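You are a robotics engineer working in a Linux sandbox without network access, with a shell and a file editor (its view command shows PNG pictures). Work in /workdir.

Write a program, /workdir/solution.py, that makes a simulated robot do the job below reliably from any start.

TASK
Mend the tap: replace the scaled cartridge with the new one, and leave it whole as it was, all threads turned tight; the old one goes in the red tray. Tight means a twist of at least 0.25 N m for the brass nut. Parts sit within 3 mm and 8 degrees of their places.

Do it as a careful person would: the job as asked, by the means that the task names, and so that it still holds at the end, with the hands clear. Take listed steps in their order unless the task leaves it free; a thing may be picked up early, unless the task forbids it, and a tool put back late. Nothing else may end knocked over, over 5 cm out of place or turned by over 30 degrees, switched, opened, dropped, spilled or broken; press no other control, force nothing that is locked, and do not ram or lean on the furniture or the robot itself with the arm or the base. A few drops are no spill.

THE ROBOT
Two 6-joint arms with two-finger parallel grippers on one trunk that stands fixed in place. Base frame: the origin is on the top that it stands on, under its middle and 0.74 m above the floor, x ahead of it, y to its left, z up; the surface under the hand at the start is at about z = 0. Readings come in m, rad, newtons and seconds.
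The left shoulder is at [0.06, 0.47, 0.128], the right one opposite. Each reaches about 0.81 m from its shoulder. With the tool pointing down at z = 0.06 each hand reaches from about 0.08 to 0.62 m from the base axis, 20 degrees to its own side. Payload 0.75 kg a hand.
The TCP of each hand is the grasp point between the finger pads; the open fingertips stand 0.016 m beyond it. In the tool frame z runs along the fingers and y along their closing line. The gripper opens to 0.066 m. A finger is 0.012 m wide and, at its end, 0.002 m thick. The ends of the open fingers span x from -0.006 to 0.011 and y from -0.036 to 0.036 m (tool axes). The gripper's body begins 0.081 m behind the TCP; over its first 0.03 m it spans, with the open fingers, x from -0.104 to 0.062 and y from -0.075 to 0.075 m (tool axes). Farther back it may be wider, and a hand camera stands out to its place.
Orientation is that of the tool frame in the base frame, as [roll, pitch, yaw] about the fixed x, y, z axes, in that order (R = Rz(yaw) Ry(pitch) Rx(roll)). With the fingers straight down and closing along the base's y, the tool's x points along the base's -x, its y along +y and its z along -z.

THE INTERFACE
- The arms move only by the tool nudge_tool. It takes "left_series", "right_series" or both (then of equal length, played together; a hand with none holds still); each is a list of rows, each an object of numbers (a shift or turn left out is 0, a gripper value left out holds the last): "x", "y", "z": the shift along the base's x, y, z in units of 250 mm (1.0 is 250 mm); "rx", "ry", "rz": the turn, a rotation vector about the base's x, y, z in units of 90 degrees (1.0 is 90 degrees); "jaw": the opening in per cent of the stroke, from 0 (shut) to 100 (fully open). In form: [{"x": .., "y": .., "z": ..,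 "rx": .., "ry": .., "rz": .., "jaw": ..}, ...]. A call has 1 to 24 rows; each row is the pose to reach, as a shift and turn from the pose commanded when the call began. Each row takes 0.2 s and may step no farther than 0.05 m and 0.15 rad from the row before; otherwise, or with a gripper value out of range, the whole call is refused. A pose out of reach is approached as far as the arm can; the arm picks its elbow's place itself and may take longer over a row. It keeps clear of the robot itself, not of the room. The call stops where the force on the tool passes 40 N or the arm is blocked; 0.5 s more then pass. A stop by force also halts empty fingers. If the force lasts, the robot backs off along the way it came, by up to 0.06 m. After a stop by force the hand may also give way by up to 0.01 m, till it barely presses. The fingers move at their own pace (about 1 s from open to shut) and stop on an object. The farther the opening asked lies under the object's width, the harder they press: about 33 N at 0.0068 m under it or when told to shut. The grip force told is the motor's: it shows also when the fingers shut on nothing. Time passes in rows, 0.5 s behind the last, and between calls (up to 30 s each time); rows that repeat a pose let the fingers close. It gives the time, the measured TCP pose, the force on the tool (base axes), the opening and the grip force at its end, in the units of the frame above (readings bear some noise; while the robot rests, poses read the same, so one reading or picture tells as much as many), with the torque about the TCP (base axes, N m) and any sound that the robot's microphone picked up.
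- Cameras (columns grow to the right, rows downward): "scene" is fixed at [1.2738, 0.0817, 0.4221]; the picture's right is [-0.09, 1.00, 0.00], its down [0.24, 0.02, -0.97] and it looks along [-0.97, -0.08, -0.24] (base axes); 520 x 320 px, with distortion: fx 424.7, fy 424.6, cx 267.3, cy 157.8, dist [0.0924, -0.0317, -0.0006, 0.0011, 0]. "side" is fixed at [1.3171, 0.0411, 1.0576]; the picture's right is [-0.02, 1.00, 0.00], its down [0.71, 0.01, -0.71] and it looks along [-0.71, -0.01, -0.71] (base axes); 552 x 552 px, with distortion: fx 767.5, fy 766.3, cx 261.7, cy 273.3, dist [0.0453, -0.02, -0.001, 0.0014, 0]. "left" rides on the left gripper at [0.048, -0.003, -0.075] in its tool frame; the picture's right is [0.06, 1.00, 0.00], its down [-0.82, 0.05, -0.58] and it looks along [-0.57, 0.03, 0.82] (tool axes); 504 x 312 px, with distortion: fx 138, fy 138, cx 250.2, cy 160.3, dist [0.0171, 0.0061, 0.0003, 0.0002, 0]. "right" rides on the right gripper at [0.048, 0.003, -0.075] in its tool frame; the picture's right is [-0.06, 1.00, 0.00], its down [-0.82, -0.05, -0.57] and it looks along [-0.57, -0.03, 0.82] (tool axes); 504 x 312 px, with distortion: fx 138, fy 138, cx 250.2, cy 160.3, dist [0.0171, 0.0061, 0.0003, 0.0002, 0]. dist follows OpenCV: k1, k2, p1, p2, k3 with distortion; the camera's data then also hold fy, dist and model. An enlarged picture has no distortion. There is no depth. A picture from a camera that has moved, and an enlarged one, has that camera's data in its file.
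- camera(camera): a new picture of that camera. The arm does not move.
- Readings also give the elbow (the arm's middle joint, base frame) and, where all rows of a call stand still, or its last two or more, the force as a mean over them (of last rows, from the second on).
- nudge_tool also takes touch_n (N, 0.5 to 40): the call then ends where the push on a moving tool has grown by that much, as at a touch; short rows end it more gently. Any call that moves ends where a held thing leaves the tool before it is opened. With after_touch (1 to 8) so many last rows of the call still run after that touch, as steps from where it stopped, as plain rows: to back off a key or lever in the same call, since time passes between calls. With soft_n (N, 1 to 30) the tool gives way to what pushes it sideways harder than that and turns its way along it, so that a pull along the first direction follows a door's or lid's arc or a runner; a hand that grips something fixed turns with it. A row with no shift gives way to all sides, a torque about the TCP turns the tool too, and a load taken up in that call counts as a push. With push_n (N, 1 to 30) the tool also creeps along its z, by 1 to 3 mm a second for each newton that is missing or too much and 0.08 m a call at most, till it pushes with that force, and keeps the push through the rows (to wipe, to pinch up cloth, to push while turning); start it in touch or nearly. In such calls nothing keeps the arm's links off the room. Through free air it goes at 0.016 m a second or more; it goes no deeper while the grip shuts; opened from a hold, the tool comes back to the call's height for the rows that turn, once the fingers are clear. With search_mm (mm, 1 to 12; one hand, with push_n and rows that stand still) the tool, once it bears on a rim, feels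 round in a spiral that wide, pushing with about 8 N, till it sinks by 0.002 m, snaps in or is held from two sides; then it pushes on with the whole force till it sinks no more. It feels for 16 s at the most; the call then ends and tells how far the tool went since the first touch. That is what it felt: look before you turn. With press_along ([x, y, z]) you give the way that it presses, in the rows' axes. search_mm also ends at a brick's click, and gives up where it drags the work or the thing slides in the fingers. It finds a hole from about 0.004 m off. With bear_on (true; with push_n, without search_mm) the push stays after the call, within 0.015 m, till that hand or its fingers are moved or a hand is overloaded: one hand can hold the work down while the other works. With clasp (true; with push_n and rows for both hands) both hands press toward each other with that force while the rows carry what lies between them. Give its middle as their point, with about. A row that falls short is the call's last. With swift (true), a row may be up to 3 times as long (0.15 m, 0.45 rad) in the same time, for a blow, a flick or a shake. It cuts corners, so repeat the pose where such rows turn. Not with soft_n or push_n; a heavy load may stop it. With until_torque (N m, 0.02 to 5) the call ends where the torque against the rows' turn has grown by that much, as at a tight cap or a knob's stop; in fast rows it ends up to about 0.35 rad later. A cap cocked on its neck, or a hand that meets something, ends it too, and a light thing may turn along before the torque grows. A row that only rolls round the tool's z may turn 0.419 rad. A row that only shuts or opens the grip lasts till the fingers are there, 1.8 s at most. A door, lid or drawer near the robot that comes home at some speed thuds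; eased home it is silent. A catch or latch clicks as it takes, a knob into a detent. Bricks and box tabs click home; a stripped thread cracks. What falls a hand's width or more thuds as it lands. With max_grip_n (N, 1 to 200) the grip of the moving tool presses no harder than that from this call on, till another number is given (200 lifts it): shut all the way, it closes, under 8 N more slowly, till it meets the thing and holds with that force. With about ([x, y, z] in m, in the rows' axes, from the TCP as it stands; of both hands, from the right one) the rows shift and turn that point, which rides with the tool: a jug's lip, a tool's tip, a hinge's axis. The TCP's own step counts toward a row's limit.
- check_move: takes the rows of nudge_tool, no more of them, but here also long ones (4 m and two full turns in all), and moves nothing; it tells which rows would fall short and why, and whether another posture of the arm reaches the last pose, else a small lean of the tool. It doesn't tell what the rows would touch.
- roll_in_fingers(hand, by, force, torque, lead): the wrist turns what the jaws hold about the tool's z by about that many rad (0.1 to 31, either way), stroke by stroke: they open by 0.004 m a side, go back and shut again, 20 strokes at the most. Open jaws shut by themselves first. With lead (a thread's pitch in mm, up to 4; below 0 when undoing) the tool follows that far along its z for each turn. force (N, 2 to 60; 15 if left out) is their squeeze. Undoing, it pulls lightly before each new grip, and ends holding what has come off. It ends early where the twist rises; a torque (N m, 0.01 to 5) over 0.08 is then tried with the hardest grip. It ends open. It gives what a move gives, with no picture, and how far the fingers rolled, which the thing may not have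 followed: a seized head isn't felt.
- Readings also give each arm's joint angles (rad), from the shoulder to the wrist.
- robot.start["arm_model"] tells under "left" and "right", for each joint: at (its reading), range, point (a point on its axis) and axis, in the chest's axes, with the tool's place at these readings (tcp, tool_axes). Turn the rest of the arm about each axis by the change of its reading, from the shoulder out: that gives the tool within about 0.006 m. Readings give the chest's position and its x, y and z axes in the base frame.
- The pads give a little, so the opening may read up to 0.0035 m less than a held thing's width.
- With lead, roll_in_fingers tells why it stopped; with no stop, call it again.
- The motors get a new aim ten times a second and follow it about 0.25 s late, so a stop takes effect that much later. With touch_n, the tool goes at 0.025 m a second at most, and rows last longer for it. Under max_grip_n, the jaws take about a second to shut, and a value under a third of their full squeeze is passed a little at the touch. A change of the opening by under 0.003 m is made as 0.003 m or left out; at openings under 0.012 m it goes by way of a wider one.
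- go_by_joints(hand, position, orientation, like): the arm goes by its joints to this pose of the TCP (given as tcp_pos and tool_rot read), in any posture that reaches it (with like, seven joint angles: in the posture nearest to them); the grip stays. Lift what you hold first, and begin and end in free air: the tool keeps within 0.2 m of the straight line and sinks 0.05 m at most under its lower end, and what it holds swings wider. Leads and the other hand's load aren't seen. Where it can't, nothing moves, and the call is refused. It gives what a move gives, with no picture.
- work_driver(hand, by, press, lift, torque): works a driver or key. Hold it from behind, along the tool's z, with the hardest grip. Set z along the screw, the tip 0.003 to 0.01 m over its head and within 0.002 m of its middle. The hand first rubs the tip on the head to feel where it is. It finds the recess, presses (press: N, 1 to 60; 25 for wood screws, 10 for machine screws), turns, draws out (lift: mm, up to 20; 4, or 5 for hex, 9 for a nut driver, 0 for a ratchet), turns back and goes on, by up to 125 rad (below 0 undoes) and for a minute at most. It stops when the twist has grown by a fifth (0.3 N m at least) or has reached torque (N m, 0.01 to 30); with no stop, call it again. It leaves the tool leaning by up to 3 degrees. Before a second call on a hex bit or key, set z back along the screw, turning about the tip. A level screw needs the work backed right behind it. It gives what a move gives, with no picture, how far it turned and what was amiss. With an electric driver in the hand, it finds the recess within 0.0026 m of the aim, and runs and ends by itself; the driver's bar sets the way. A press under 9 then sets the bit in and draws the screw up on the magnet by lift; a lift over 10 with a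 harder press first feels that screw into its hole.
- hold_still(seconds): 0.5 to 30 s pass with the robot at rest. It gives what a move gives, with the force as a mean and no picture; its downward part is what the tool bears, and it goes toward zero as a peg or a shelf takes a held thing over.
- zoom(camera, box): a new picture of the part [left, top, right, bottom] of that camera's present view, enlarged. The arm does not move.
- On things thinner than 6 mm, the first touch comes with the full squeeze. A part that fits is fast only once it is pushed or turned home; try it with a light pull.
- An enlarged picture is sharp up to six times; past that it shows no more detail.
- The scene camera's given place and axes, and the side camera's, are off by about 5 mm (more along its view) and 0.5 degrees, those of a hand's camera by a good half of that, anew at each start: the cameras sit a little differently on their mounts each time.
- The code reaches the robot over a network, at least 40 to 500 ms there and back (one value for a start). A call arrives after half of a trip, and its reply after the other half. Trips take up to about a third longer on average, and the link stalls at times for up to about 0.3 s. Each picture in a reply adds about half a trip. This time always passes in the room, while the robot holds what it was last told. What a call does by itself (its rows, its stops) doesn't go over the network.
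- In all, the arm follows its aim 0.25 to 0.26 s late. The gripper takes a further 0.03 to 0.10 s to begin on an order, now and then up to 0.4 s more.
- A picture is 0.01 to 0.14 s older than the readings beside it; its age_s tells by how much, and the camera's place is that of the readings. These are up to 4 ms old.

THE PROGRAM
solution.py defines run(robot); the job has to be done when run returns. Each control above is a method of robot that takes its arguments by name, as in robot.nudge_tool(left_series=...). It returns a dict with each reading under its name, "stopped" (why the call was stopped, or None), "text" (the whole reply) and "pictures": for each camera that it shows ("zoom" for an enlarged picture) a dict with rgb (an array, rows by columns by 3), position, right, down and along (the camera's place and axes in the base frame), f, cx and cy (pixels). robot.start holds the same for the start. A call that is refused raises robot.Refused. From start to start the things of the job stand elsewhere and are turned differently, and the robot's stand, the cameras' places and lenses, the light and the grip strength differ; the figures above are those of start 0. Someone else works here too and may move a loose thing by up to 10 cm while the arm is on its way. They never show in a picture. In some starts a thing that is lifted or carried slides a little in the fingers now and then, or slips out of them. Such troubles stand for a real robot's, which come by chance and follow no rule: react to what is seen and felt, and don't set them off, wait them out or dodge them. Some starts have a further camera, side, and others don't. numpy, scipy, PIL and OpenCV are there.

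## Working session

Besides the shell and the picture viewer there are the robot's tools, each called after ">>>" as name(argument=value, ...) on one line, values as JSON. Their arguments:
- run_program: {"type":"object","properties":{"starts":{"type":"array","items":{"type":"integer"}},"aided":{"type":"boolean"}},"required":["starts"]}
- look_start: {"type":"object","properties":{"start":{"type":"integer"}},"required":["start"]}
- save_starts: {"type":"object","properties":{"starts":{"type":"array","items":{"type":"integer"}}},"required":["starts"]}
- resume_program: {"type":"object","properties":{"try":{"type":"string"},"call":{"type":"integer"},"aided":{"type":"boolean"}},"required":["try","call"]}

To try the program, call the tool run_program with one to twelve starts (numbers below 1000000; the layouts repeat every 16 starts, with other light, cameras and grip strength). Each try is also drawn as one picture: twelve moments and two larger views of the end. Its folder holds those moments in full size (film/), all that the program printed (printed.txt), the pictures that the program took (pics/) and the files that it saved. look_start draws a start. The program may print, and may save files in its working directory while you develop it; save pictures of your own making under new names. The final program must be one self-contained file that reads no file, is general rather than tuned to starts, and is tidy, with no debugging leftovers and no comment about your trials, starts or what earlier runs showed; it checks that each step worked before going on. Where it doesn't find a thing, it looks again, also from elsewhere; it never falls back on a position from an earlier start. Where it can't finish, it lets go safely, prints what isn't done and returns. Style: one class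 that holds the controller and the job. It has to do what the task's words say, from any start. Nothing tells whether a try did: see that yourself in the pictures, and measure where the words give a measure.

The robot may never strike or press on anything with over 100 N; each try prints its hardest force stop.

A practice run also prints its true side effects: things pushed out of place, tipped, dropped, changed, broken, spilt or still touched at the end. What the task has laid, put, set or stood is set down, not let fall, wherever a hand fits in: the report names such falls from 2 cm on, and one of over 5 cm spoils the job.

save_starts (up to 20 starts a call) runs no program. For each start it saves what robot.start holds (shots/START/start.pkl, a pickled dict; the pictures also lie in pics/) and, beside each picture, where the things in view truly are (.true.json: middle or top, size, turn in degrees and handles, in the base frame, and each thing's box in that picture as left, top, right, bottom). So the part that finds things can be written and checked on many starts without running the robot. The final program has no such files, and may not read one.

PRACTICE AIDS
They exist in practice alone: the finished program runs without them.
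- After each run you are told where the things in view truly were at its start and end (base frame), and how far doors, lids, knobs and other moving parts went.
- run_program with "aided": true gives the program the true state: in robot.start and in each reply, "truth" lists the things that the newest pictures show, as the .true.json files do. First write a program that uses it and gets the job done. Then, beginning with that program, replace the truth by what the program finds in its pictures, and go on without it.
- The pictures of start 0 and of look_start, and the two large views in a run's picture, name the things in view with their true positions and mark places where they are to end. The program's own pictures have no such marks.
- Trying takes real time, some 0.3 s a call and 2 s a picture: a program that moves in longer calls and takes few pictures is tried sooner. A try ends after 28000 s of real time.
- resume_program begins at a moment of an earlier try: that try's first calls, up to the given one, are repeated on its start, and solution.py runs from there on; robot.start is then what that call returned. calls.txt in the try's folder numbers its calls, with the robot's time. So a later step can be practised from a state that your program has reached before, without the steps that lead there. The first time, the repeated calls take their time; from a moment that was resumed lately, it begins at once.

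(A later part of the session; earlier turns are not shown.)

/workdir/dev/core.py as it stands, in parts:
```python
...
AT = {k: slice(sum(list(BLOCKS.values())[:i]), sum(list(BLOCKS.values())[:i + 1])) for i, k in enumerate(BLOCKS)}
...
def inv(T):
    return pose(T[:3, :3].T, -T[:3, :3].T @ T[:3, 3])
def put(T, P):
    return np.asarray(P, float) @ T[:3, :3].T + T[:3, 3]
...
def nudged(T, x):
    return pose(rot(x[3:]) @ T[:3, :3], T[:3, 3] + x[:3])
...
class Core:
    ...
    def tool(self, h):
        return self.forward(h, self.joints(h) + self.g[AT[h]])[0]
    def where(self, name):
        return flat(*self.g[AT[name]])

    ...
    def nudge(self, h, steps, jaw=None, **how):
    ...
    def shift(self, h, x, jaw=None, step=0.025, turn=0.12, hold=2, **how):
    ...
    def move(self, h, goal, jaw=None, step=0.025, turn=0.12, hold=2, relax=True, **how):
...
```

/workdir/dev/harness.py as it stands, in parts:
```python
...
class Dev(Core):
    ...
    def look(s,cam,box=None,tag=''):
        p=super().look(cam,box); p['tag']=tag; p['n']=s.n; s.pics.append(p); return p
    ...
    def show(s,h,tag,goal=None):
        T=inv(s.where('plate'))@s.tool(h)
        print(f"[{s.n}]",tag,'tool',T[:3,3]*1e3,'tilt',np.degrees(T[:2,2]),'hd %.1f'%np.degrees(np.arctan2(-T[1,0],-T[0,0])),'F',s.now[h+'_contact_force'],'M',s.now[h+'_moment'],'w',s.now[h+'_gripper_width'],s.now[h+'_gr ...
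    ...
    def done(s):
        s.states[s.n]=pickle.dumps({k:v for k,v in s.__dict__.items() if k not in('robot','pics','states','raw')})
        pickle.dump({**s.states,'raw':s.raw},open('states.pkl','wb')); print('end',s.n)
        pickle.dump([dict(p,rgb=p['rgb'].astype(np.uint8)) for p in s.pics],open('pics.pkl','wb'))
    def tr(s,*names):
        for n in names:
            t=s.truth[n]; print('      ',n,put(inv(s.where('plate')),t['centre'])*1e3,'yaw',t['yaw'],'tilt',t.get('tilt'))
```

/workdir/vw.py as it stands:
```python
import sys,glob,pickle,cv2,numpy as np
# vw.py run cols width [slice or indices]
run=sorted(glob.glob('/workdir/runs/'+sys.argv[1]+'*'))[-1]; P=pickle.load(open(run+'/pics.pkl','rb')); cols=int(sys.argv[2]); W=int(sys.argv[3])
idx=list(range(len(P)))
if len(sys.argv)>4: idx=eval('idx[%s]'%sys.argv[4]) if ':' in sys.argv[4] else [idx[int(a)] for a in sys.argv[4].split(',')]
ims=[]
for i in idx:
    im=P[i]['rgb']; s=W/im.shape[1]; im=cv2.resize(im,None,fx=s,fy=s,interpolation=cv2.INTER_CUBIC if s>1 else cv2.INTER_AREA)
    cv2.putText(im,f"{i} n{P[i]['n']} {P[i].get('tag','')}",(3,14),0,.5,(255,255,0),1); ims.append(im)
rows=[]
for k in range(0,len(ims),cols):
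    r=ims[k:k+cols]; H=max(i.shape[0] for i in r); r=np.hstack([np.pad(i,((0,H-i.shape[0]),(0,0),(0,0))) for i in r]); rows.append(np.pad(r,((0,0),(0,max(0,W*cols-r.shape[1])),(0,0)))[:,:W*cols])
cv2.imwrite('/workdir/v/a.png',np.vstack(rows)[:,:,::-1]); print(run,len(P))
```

>>> resume_program(try="022_start0", call=260, aided=true)

```text
start 0: the program ran to its end; ended at 691 s after 86 calls; force stops 0; side effects: none; picture: runs/023_start0/film.png
truly, at the start (base frame, m): new cartridge middle [0.331, 0.107, 0.039], turned 154.0 degrees; cover dome middle [0.453, -0.092, 0.104], turned 135.0 degrees; tap lever middle [0.427, -0.066, 0.14], turned 135.0 degrees; red tray top [0.559, -0.233, 0.012], turned 135.0 degrees; tap leaflet middle [0.196, -0.208, 0.133], turned 148.0 degrees; tap body middle [0.433, -0.072, 0.054], turned 135.0 degrees; blue work mat middle [0.445, -0.078, 0.004], turned 135.0 degrees; red tray middle [0.559, -0.233, 0.018], turned 135.0 degrees
truly, at the end (base frame, m): new cartridge middle [0.454, -0.09, 0.105], turned 136.0 degrees; cover dome middle [0.454, -0.09, 0.104], turned -20.0 degrees; brass nut middle [0.454, -0.09, 0.102], turned -126.0 degrees; tap lever middle [0.429, -0.064, 0.141], turned 135.0 degrees; scaled cartridge middle [0.56, -0.231, 0.043], turned 135.0 degrees; red tray top [0.559, -0.233, 0.012], turned 135.0 degrees; tap body middle [0.435, -0.07, 0.054], turned 135.0 degrees; blue work mat middle [0.446, -0.077, 0.004], turned 135.0 degrees; tap leaflet middle [0.197, -0.207, 0.133], turned 148.0 degrees; red tray middle [0.559, -0.233, 0.018], turned 135.0 degrees; green draining board middle [0.349, -0.265, -0.138], turned 45.0 degrees
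0 
       brass nut [  0.3  -1.9 102. ] yaw -126.0 tilt 0
       tap body [27.9 -2.6 54. ] yaw 135.0 tilt 0
[287] dome tool [111.5  71.1  31.4] tilt [ 0.1 -0. ] hd 0.2 F [-0.1, 1.7, -0.4] M [0.03, -0.04, -0.02] w 0.0552 32.6 
rest 0.11142396579460537
[294] dome on tool [  1.3  -0.7 116. ] tilt [ 0.1 -0.8] hd -0.0 F [3.9, 4.2, 0.7] M [-0.07, 0.09, -0.02] w 0.0552 32.8 
       cover dome [ -0.4  -1.1 109. ] yaw 135.0 tilt 1
[296] turned tool [ -0.5  -0.5 115.5] tilt [-0.1 -0.9] hd -171.9 F [4.3, 4.1, 0.7] M [-0.07, 0.03, 0.02] w 0.0552 32.9 
       cover dome [  1.   -1.1 108. ] yaw -36.0 tilt 2
       tap body [27.9 -2.5 54. ] yaw 135.0 tilt 0
[301] turned tool [  0.9  -0.2 117.5] tilt [ 0.1 -0.9] hd -172.0 F [3.6, 4.2, 0.7] M [0.0, 0.08, 0.01] w 0.0542 32.8 
       cover dome [  0.3  -1.8 105. ] yaw 152.0 tilt 2
       tap body [27.9 -2.5 54. ] yaw 135.0 tilt 0
[306] turned tool [  0.1   0.2 119.3] tilt [-0.1 -1. ] hd -171.8 F [-0.6, -1.3, -1.8] M [0.04, -0.09, 0.03] w 0.0549 32.7 
       cover dome [  0.3  -1.8 106. ] yaw -20.0 tilt 2
       tap body [27.9 -2.5 54. ] yaw 135.0 tilt 0
[311] pull tool [  0.7   0.  122.5] tilt [ 0.1 -0.9] hd -0.3 F [-3.9, -2.4, -2.9] M [0.11, -0.09, 0.0] w 0.0552 32.6 
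       cover dome [ -0.4  -1.1 108. ] yaw -20.0 tilt 0
       cover dome [  0.3  -1.8 104. ] yaw -20.0 tilt 0
       new cartridge [  0.3  -1.8 105. ] yaw 136.0 tilt 0
[324] lever tool [228.9  73.3  28.9] tilt [ 0. -0.] hd 0.1 F [0.4, 3.1, 3.7] M [-0.2, 0.09, -0.04] w 0.0453 33.0 
rest 0.14286136414911654
at call 330
[331] lever on 0.004 tool [ -0.1  -0.8 146.8] tilt [0.  0.4] hd 0.1 F [6.3, 5.8, 1.7] M [-0.13, 0.02, -0.01] w 0.0453 33.0 
       tap lever [ 36.3  -1.  144. ] yaw 135.0 tilt 0
[333] lever on 0.000 tool [  0.2  -0.8 144.1] tilt [0.  0.1] hd 0.1 F [6.4, 6.9, 1.6] M [-0.09, -0.03, 0.0] w 0.0453 32.8 
       tap lever [ 36.3  -1.  141. ] yaw 135.0 tilt 0
[335] lever on -0.004 tool [  0.2  -0.7 144. ] tilt [ 0.  -0.2] hd 0.0 F [4.9, 5.6, 3.3] M [-0.23, 0.16, -0.04] w 0.0453 32.8 
       tap lever [ 36.3  -1.  141. ] yaw 135.0 tilt 0
[337] lever on -0.008 tool [  0.1  -0.3 144.4] tilt [ 0.  -0.7] hd 0.1 F [5.3, 6.3, 3.5] M [-0.31, 0.22, -0.02] w 0.0453 32.9 
       tap lever [ 36.3  -1.  142. ] yaw 135.0 tilt 1
[339] lever on -0.012 tool [ -0.   -0.6 142.8] tilt [ 0.  -1.3] hd 0.0 F [1.5, 2.4, 17.8] M [-0.24, 0.27, -0.01] w 0.0453 32.6 
       tap lever [ 35.6  -1.7 141. ] yaw 135.0 tilt 0
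       tap lever [ 36.3  -2.4 141. ] yaw 135.0 tilt 0
end 346
```

```bash
cd /workdir && head -26 runs/023_start0/printed.txt | cut -c1-200; python vw.py 023 4 400 6,7,8,9,10,12,17,19,20,21,23,29,30
```

```text
[261] relaxed tool [ -0.9   4.  122.9] tilt [-0.3 -0. ] hd -77.1 F [-7.0, -7.3, -8.4] M [0.04, 0.12, -0.38] w 0.048 33.0 
[262] more tool [ -1.    3.9 122.9] tilt [-0.3 -0. ] hd -76.9 F [-4.1, -4.6, -8.0] M [-0.23, -0.08, 0.07] w 0.048 32.7 
       brass nut [  0.3  -0.5 102. ] yaw -126.0 tilt 0
       tap body [27.9 -1.2 54. ] yaw 135.0 tilt 0
[264] more tool [ -0.9   4.2 123. ] tilt [-0.4 -0.1] hd -78.5 F [-2.1, -1.8, 0.0] M [-0.17, 0.14, 0.13] w 0.0477 31.8 
       brass nut [ -0.4  -1.2 102. ] yaw -126.0 tilt 0
       tap body [27.9 -1.2 54. ] yaw 135.0 tilt 0
[266] more tool [ -0.8   4.5 123.1] tilt [-0.4 -0.1] hd -80.4 F [-3.0, -2.3, -0.9] M [-0.23, 0.13, 0.15] w 0.0474 30.4 
       brass nut [  0.3  -1.9 102. ] yaw -126.0 tilt 0
       tap body [27.9 -1.2 54. ] yaw 135.0 tilt 0
[268] more tool [ -0.4   4.6 123.2] tilt [-0.5 -0.2] hd -81.9 F [-2.5, -1.9, 0.2] M [-0.23, 0.13, 0.17] w 0.0474 30.1 
       brass nut [  0.3  -1.9 102. ] yaw -126.0 tilt 0
       tap body [28.6 -1.9 54. ] yaw 135.0 tilt 0
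[270] more tool [ -0.3   4.8 123.3] tilt [-0.4 -0.1] hd -83.4 F [-5.6, -5.1, -5.6] M [-0.24, -0.1, 0.15] w 0.0471 29.7 
       brass nut [  0.3  -1.9 102. ] yaw -126.0 tilt 0
       tap body [27.9 -2.6 54. ] yaw 135.0 tilt 0
[272] more tool [ -0.4   5.  123.8] tilt [-0.5 -0. ] hd -85.2 F [-4.5, -3.8, 0.1] M [-0.29, 0.1, 0.09] w 0.0468 29.1 
       brass nut [  0.3  -3.3 102. ] yaw -126.0 tilt 0
       tap body [27.9 -2.6 54. ] yaw 135.0 tilt 0
   STOP 274 nudge_tool stopped in row 1 (right hand): the held thing left the tool; the commanded pose is now the measured one
[275] open tool [  0.    0.7 130.9] tilt [-0.6 -1.7] hd -85.8 F [2.8, 3.4, 0.7] M [-0.06, 0.09, -0.01] w 0.0657 0.0 
       brass nut [  0.3  -1.9 102. ] yaw -126.0 tilt 0
       tap body [27.9 -2.6 54. ] yaw 135.0 tilt 0
[287] dome tool [111.5  71.1  31.4] tilt [ 0.1 -0. ] hd 0.2 F [-0.1, 1.7, -0.4] M [0.03, -0.04, -0.02] w 0.0552 32.6 
rest 0.11142396579460537
[294] dome on tool [  1.3  -0.7 116. ] tilt [ 0.1 -0.8] hd -0.0 F [3.9, 4.2, 0.7] M [-0.07, 0.09, -0.02] w 0.0552 32.8 
/workdir/runs/023_start0 32
```

View /workdir/v/a.png

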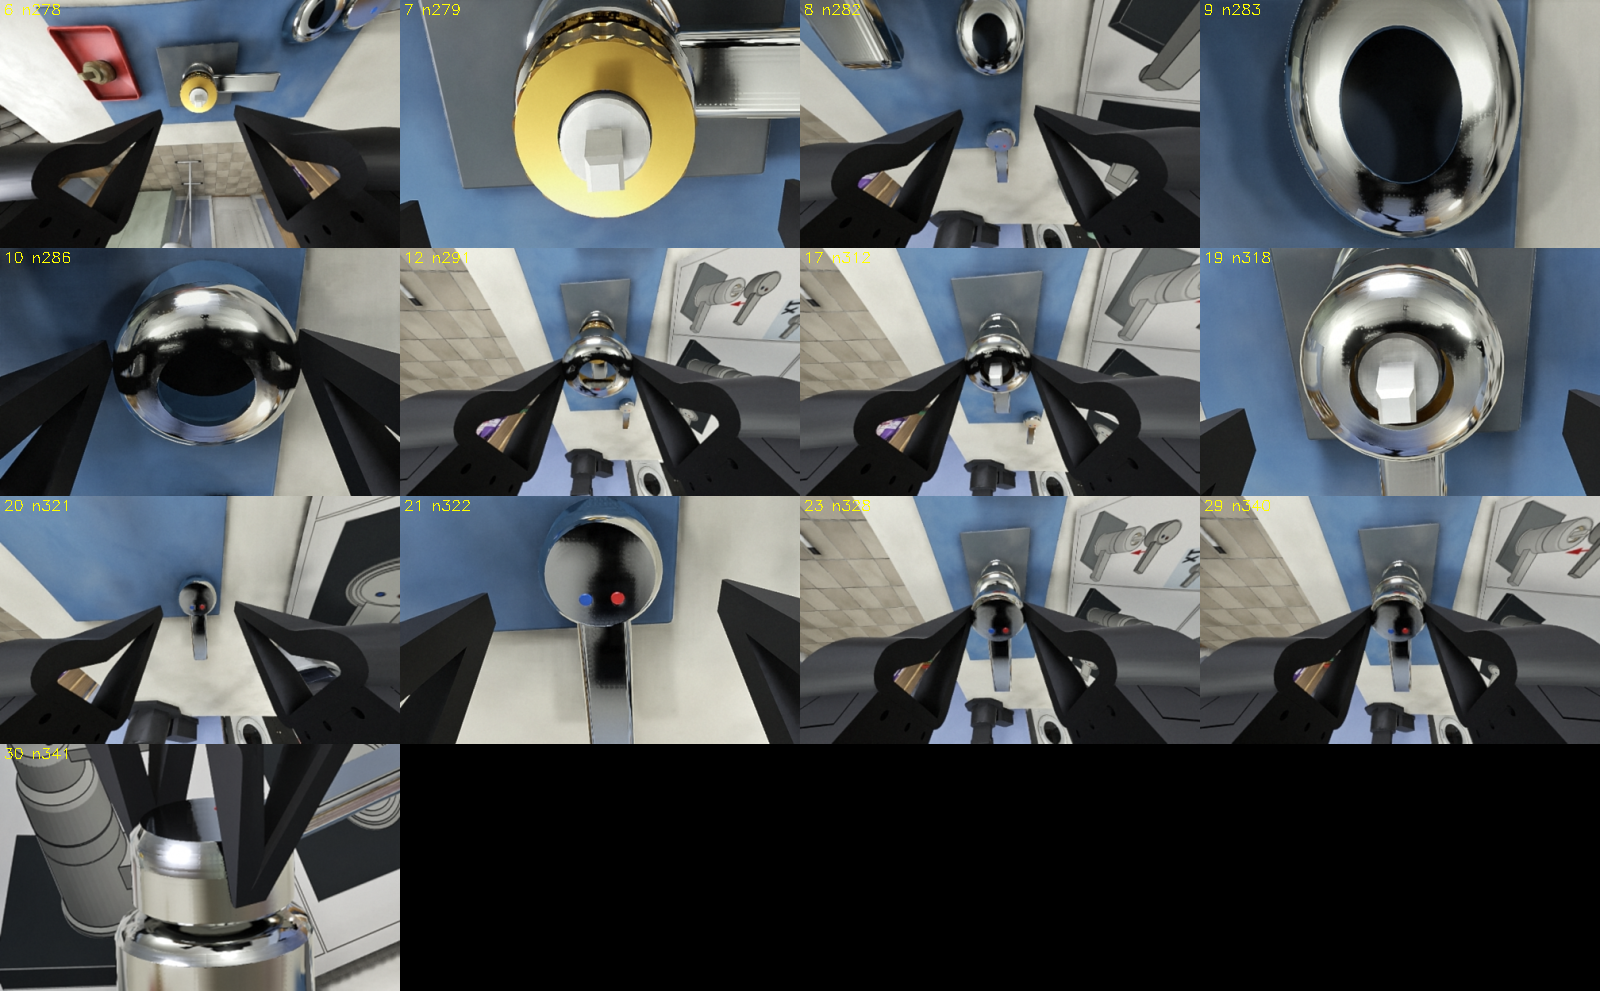

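```bash
cd /workdir && python - <<'EOF'
import sys; sys.path.insert(0,'dev')
from harness import *
class R: start={}
for n in range(278,288):
    b=Dev(R,'runs/023_start0/states.pkl',n); print(n,b.truth['cover dome']['centre'],put(inv(b.where('plate')),b.tool('right')[:3,3])*1e3, b.g[AT['plate']]*1e3)
EOF
sed -n 278,290p runs/023_start0/calls.txt; grep -n "dome" runs/023_start0/solution.py | cut -c1-220
```

```text
278 [0.284, -0.023, 0.024] [ -0.1   0.5 179.6] [ 452.9  -91.5 2355.5]
279 [0.284, -0.023, 0.024] [ -0.1   0.5 179.6] [ 452.9  -91.5 2355.5]
280 [0.284, -0.023, 0.024] [166.4  76.  161.8] [ 452.9  -91.5 2355.5]
281 [0.324, -0.063, 0.024] [166.8  74.7  75. ] [ 452.9  -91.5 2355.5]
282 [0.324, -0.063, 0.024] [166.4  74.5  76.2] [ 452.9  -91.5 2355.5]
283 [0.324, -0.063, 0.024] [166.4  74.5  76.2] [ 452.9  -91.5 2355.5]
284 [0.324, -0.063, 0.024] [112.3  71.6  31.2] [ 452.9  -91.5 2355.5]
285 [0.324, -0.063, 0.024] [111.9  71.3  31.2] [ 452.9  -91.5 2355.5]
286 [0.324, -0.063, 0.024] [111.9  71.3  31.2] [ 452.9  -91.5 2355.5]
287 [0.326, -0.063, 0.024] [111.5  71.1  31.4] [ 452.9  -91.5 2355.5]
278 565.0 s camera
279 565.7 s zoom
280 571.7 s nudge_tool
281 574.5 s nudge_tool
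282 575.0 s camera
283 575.7 s zoom
284 579.3 s nudge_tool
285 581.1 s nudge_tool
286 581.6 s zoom
287 583.6 s nudge_tool
288 584.1 s zoom
289 587.8 s nudge_tool
290 591.1 s nudge_tool
19:        b.move(h,D(P(.167,.075,.16),yaw)); b.move(h,D(P(.167,.075,.075),yaw)); b.register(b.look(h)); x,y,_=loc('cover dome'); b.near(h,P(x,y,.03),.04)
20:        at(x,y,.032,yaw); b.near(h,P(x,y,.03),.04); grip(); b.show(h,'dome'); dz=b.tool(h)[2,3]-.008; b.near(h,P(x,y,.035),.04)
22:        press(0,0,.088+dz-.003,yaw,'dome on'); b.near('scene',P(0,0,.11),.035); b.tr('cover dome')
24:            st=b.spin(h,-3.0,until_torque=.2); b.show(h,'turned'); b.look(h); b.tr('cover dome','tap body')
27:        T=b.tool(h); b.move(h,nudged(T,np.r_[0,0,.008,0,0,0]),relax=False); b.show(h,'pull'); b.look(h); b.tr('cover dome'); b.move(h,T); b.bias[h]*=0
28:        grip(.066); b.move(h,D(P(0,0,.165),yaw)); b.tie(h); b.register(b.look(h)); b.near(h,P(0,0,.115),.035); b.tr('cover dome','new cartridge')
```

```bash
cd /workdir && cat > solution.py <<'EOF'
import sys; sys.path.insert(0,'/workdir/dev')
from harness import *
def run(robot):
    b=Dev(robot,'/workdir/runs/023_start0/states.pkl',333); h='right'
    try:
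        P=lambda x,y,z:put(b.where('plate'),[x,y,z]); yaw=b.g[AT['plate']][2]; hd=yaw-np.pi/2
        def grip(w=0): b.nudge(h,[np.zeros(6)],jaw=w)
        T=b.tool(h)
        def pull():
            b.move(h,nudged(b.tool(h),np.r_[0,0,.004,0,0,0]),relax=False); b.bias[h]*=0; b.show(h,'pull'); b.look(h); b.tr('tap lever')
        for f in (8,14,20,28):
            b.nudge(h,[np.zeros(6)]*12,push_n=f); b.show(h,'push %d'%f); print(b.now['right_mean force']); b.look(h); b.tr('tap lever','tap body')
            if 'heard' in b.now['text']: break
        b.move(h,b.tool(h)); b.show(h,'relax')
        for k in range(5):
            b.shift(h,[0,0,.004]); b.show(h,'up'); b.look(h); b.tr('tap lever')
    finally: b.done()
EOF
```

```text
(no output)
```

>>> resume_program(try="023_start0", call=333, aided=true)

```text
start 0: the program ran to its end; ended at 695 s after 17 calls; force stops 0; side effects: tp dome is still touched; tp lever is still touched; picture: runs/024_start0/film.png
truly, at the start (base frame, m): new cartridge middle [0.331, 0.107, 0.039], turned 154.0 degrees; cover dome middle [0.453, -0.092, 0.104], turned 135.0 degrees; tap lever middle [0.427, -0.066, 0.14], turned 135.0 degrees; red tray top [0.559, -0.233, 0.012], turned 135.0 degrees; tap leaflet middle [0.196, -0.208, 0.133], turned 148.0 degrees; tap body middle [0.433, -0.072, 0.054], turned 135.0 degrees; blue work mat middle [0.445, -0.078, 0.004], turned 135.0 degrees; red tray middle [0.559, -0.233, 0.018], turned 135.0 degrees
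truly, at the end (base frame, m): new cartridge middle [0.455, -0.089, 0.105], turned 135.0 degrees; cover dome middle [0.455, -0.089, 0.104], turned -20.0 degrees; brass nut middle [0.455, -0.089, 0.102], turned -126.0 degrees; tap lever middle [0.429, -0.064, 0.14], turned 135.0 degrees; scaled cartridge middle [0.561, -0.231, 0.043], turned 135.0 degrees; red tray top [0.56, -0.233, 0.012], turned 135.0 degrees; tap body middle [0.435, -0.07, 0.054], turned 135.0 degrees; blue work mat middle [0.446, -0.077, 0.004], turned 135.0 degrees; red tray middle [0.56, -0.233, 0.018], turned 135.0 degrees; tap leaflet middle [0.197, -0.207, 0.133], turned 148.0 degrees; green draining board middle [0.349, -0.265, -0.138], turned 45.0 degrees
[334] push 8 tool [  0.    0.1 143.2] tilt [ 0.  -1.3] hd 0.0 F [5.3, 6.0, 9.3] M [-0.37, 0.33, 0.01] w 0.0453 33.2 
[5.78, 6.08, 6.59]
       tap lever [ 36.3  -1.  141. ] yaw 135.0 tilt 0
       tap body [28.6 -1.7 54. ] yaw 135.0 tilt 0
[336] push 14 tool [ -0.   -0.6 142.5] tilt [ 0.  -2.7] hd -0.3 F [2.2, 2.7, 15.5] M [-0.37, 0.45, 0.03] w 0.0456 33.1 
[2.74, 2.96, 12.83]
       tap lever [ 36.3  -2.4 141. ] yaw 135.0 tilt 1
       tap body [27.9 -2.5 54. ] yaw 135.0 tilt 0
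[338] push 20 tool [  0.1   0.1 141.3] tilt [ 0.  -3.6] hd -0.3 F [-3.0, -1.5, 20.0] M [-0.53, 0.52, 0.04] w 0.0456 32.6 heard: snap
[-1.32, -0.37, 18.65]
       tap lever [ 36.3  -2.4 140. ] yaw 135.0 tilt 1
       tap body [27.9 -2.5 54. ] yaw 135.0 tilt 0
[340] relax tool [ -0.1   0.4 134.7] tilt [ 0.2 -6. ] hd -0.4 F [-5.8, -4.6, 27.8] M [-1.19, 1.15, -0.03] w 0.0456 33.2 
[341] up tool [ -0.1   0.2 134.8] tilt [ 0.2 -6.1] hd -0.4 F [-7.4, -5.3, 17.2] M [-0.9, 0.91, -0.03] w 0.0456 32.7 
       tap lever [ 36.3  -2.4 140. ] yaw 135.0 tilt 1
[343] up tool [ -0.2   0.  134.8] tilt [ 0.2 -5.9] hd -0.5 F [-7.2, -5.5, 15.8] M [-0.66, 0.77, 0.08] w 0.0456 32.9 
       tap lever [ 36.3  -2.4 140. ] yaw 135.0 tilt 1
[345] up tool [ -0.1  -0.1 134.8] tilt [ 0.2 -5.8] hd -0.5 F [-6.7, -5.6, 11.3] M [-0.55, 0.61, 0.01] w 0.0456 33.0 
       tap lever [ 36.3  -2.4 140. ] yaw 135.0 tilt 0
[347] up tool [  0.   -0.3 134.8] tilt [ 0.2 -5.4] hd -0.4 F [-9.4, -7.2, 7.0] M [0.0, 0.03, 0.02] w 0.0456 33.2 
       tap lever [ 36.3  -2.4 140. ] yaw 135.0 tilt 0
[349] up tool [  0.   -0.5 134.8] tilt [ 0.1 -5.2] hd -0.5 F [-7.0, -5.5, 3.5] M [0.07, -0.01, 0.04] w 0.0456 32.8 
       tap lever [ 36.3  -2.4 140. ] yaw 135.0 tilt 0
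end 350
```

```bash
cd /workdir && python - <<'EOF'
import pickle,glob,cv2,numpy as np
for r in ('009','010','011','017','023'):
    P=pickle.load(open(glob.glob(f'runs/{r}*')[0]+'/pics.pkl','rb')); print(r,[(i,p['camera'][:2],p['n'],int(p['f'][0])) for i,p in enumerate(P)])
def g(r,i): return pickle.load(open(glob.glob(f'runs/{r}*')[0]+'/pics.pkl','rb'))[i]['rgb']
P=pickle.load(open('runs/023_start0/pics.pkl','rb'))
ims=[P[i]['rgb'] for i in (22,24,31,13)]
ims=[cv2.resize(i,(780,480),interpolation=cv2.INTER_CUBIC) for i in ims]
cv2.imwrite('v/a.png',np.vstack([np.hstack(ims[:2]),np.hstack(ims[2:])])[:,:,::-1])
EOF
```

```text
009 [(0, 'ri', 2, 138), (1, 'ri', 7, 138), (2, 'ri', 12, 138), (3, 'ri', 18, 138), (4, 'ri', 22, 138), (5, 'ri', 28, 138), (6, 'ri', 34, 138), (7, 'ri', 35, 480), (8, 'sc', 36, 2841), (9, 'ri', 42, 138), (10, 'ri', 43, 480), (11, 'sc', 44, 2841), (12, 'sc', 46, 2841), (13, 'ri', 57, 138), (14, 'sc', 58, 2841)]
010 [(0, 'ri', 49, 138), (1, 'ri', 60, 138), (2, 'sc', 61, 3404), (3, 'si', 62, 5713), (4, 'ri', 66, 138), (5, 'ri', 67, 480), (6, 'ri', 71, 138), (7, 'ri', 72, 480), (8, 'sc', 73, 2876), (9, 'ri', 75, 138), (10, 'sc', 76, 2876)]
011 [(0, 'ri', 82, 480), (1, 'sc', 83, 3593)]
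017 [(0, 'ri', 5, 138), (1, 'ri', 7, 138), (2, 'ri', 9, 138), (3, 'ri', 12, 138), (4, 'ri', 14, 138), (5, 'ri', 23, 138), (6, 'ri', 30, 138), (7, 'ri', 34, 138), (8, 'ri', 38, 138), (9, 'ri', 44, 138), (10, 'ri', 48, 138), (11, 'ri', 51, 138), (12, 'ri', 54, 138), (13, 'ri', 57, 138), (14, 'ri', 62, 138), (15, 'ri', 67, 138), (16, 'ri', 72, 138)]
023 [(0, 'ri', 263, 138), (1, 'ri', 265, 138), (2, 'ri', 267, 138), (3, 'ri', 269, 138), (4, 'ri', 271, 138), (5, 'ri', 273, 138), (6, 'ri', 278, 138), (7, 'ri', 279, 683), (8, 'ri', 282, 138), (9, 'ri', 283, 484), (10, 'ri', 286, 360), (11, 'ri', 288, 346), (12, 'ri', 291, 138), (13, 'sc', 295, 4136), (14, 'ri', 297, 138), (15, 'ri', 302, 138), (16, 'ri', 307, 138), (17, 'ri', 312, 138), (18, 'ri', 317, 138), (19, 'ri', 318, 601), (20, 'ri', 321, 138), (21, 'ri', 322, 434), (22, 'ri', 325, 335), (23, 'ri', 328, 138), (24, 'sc', 330, 4009), (25, 'ri', 332, 138), (26, 'ri', 334, 138), (27, 'ri', 336, 138), (28, 'ri', 338, 138), (29, 'ri', 340, 138), (30, 'sc', 341, 4009), (31, 'sc', 346, 4009)]
```

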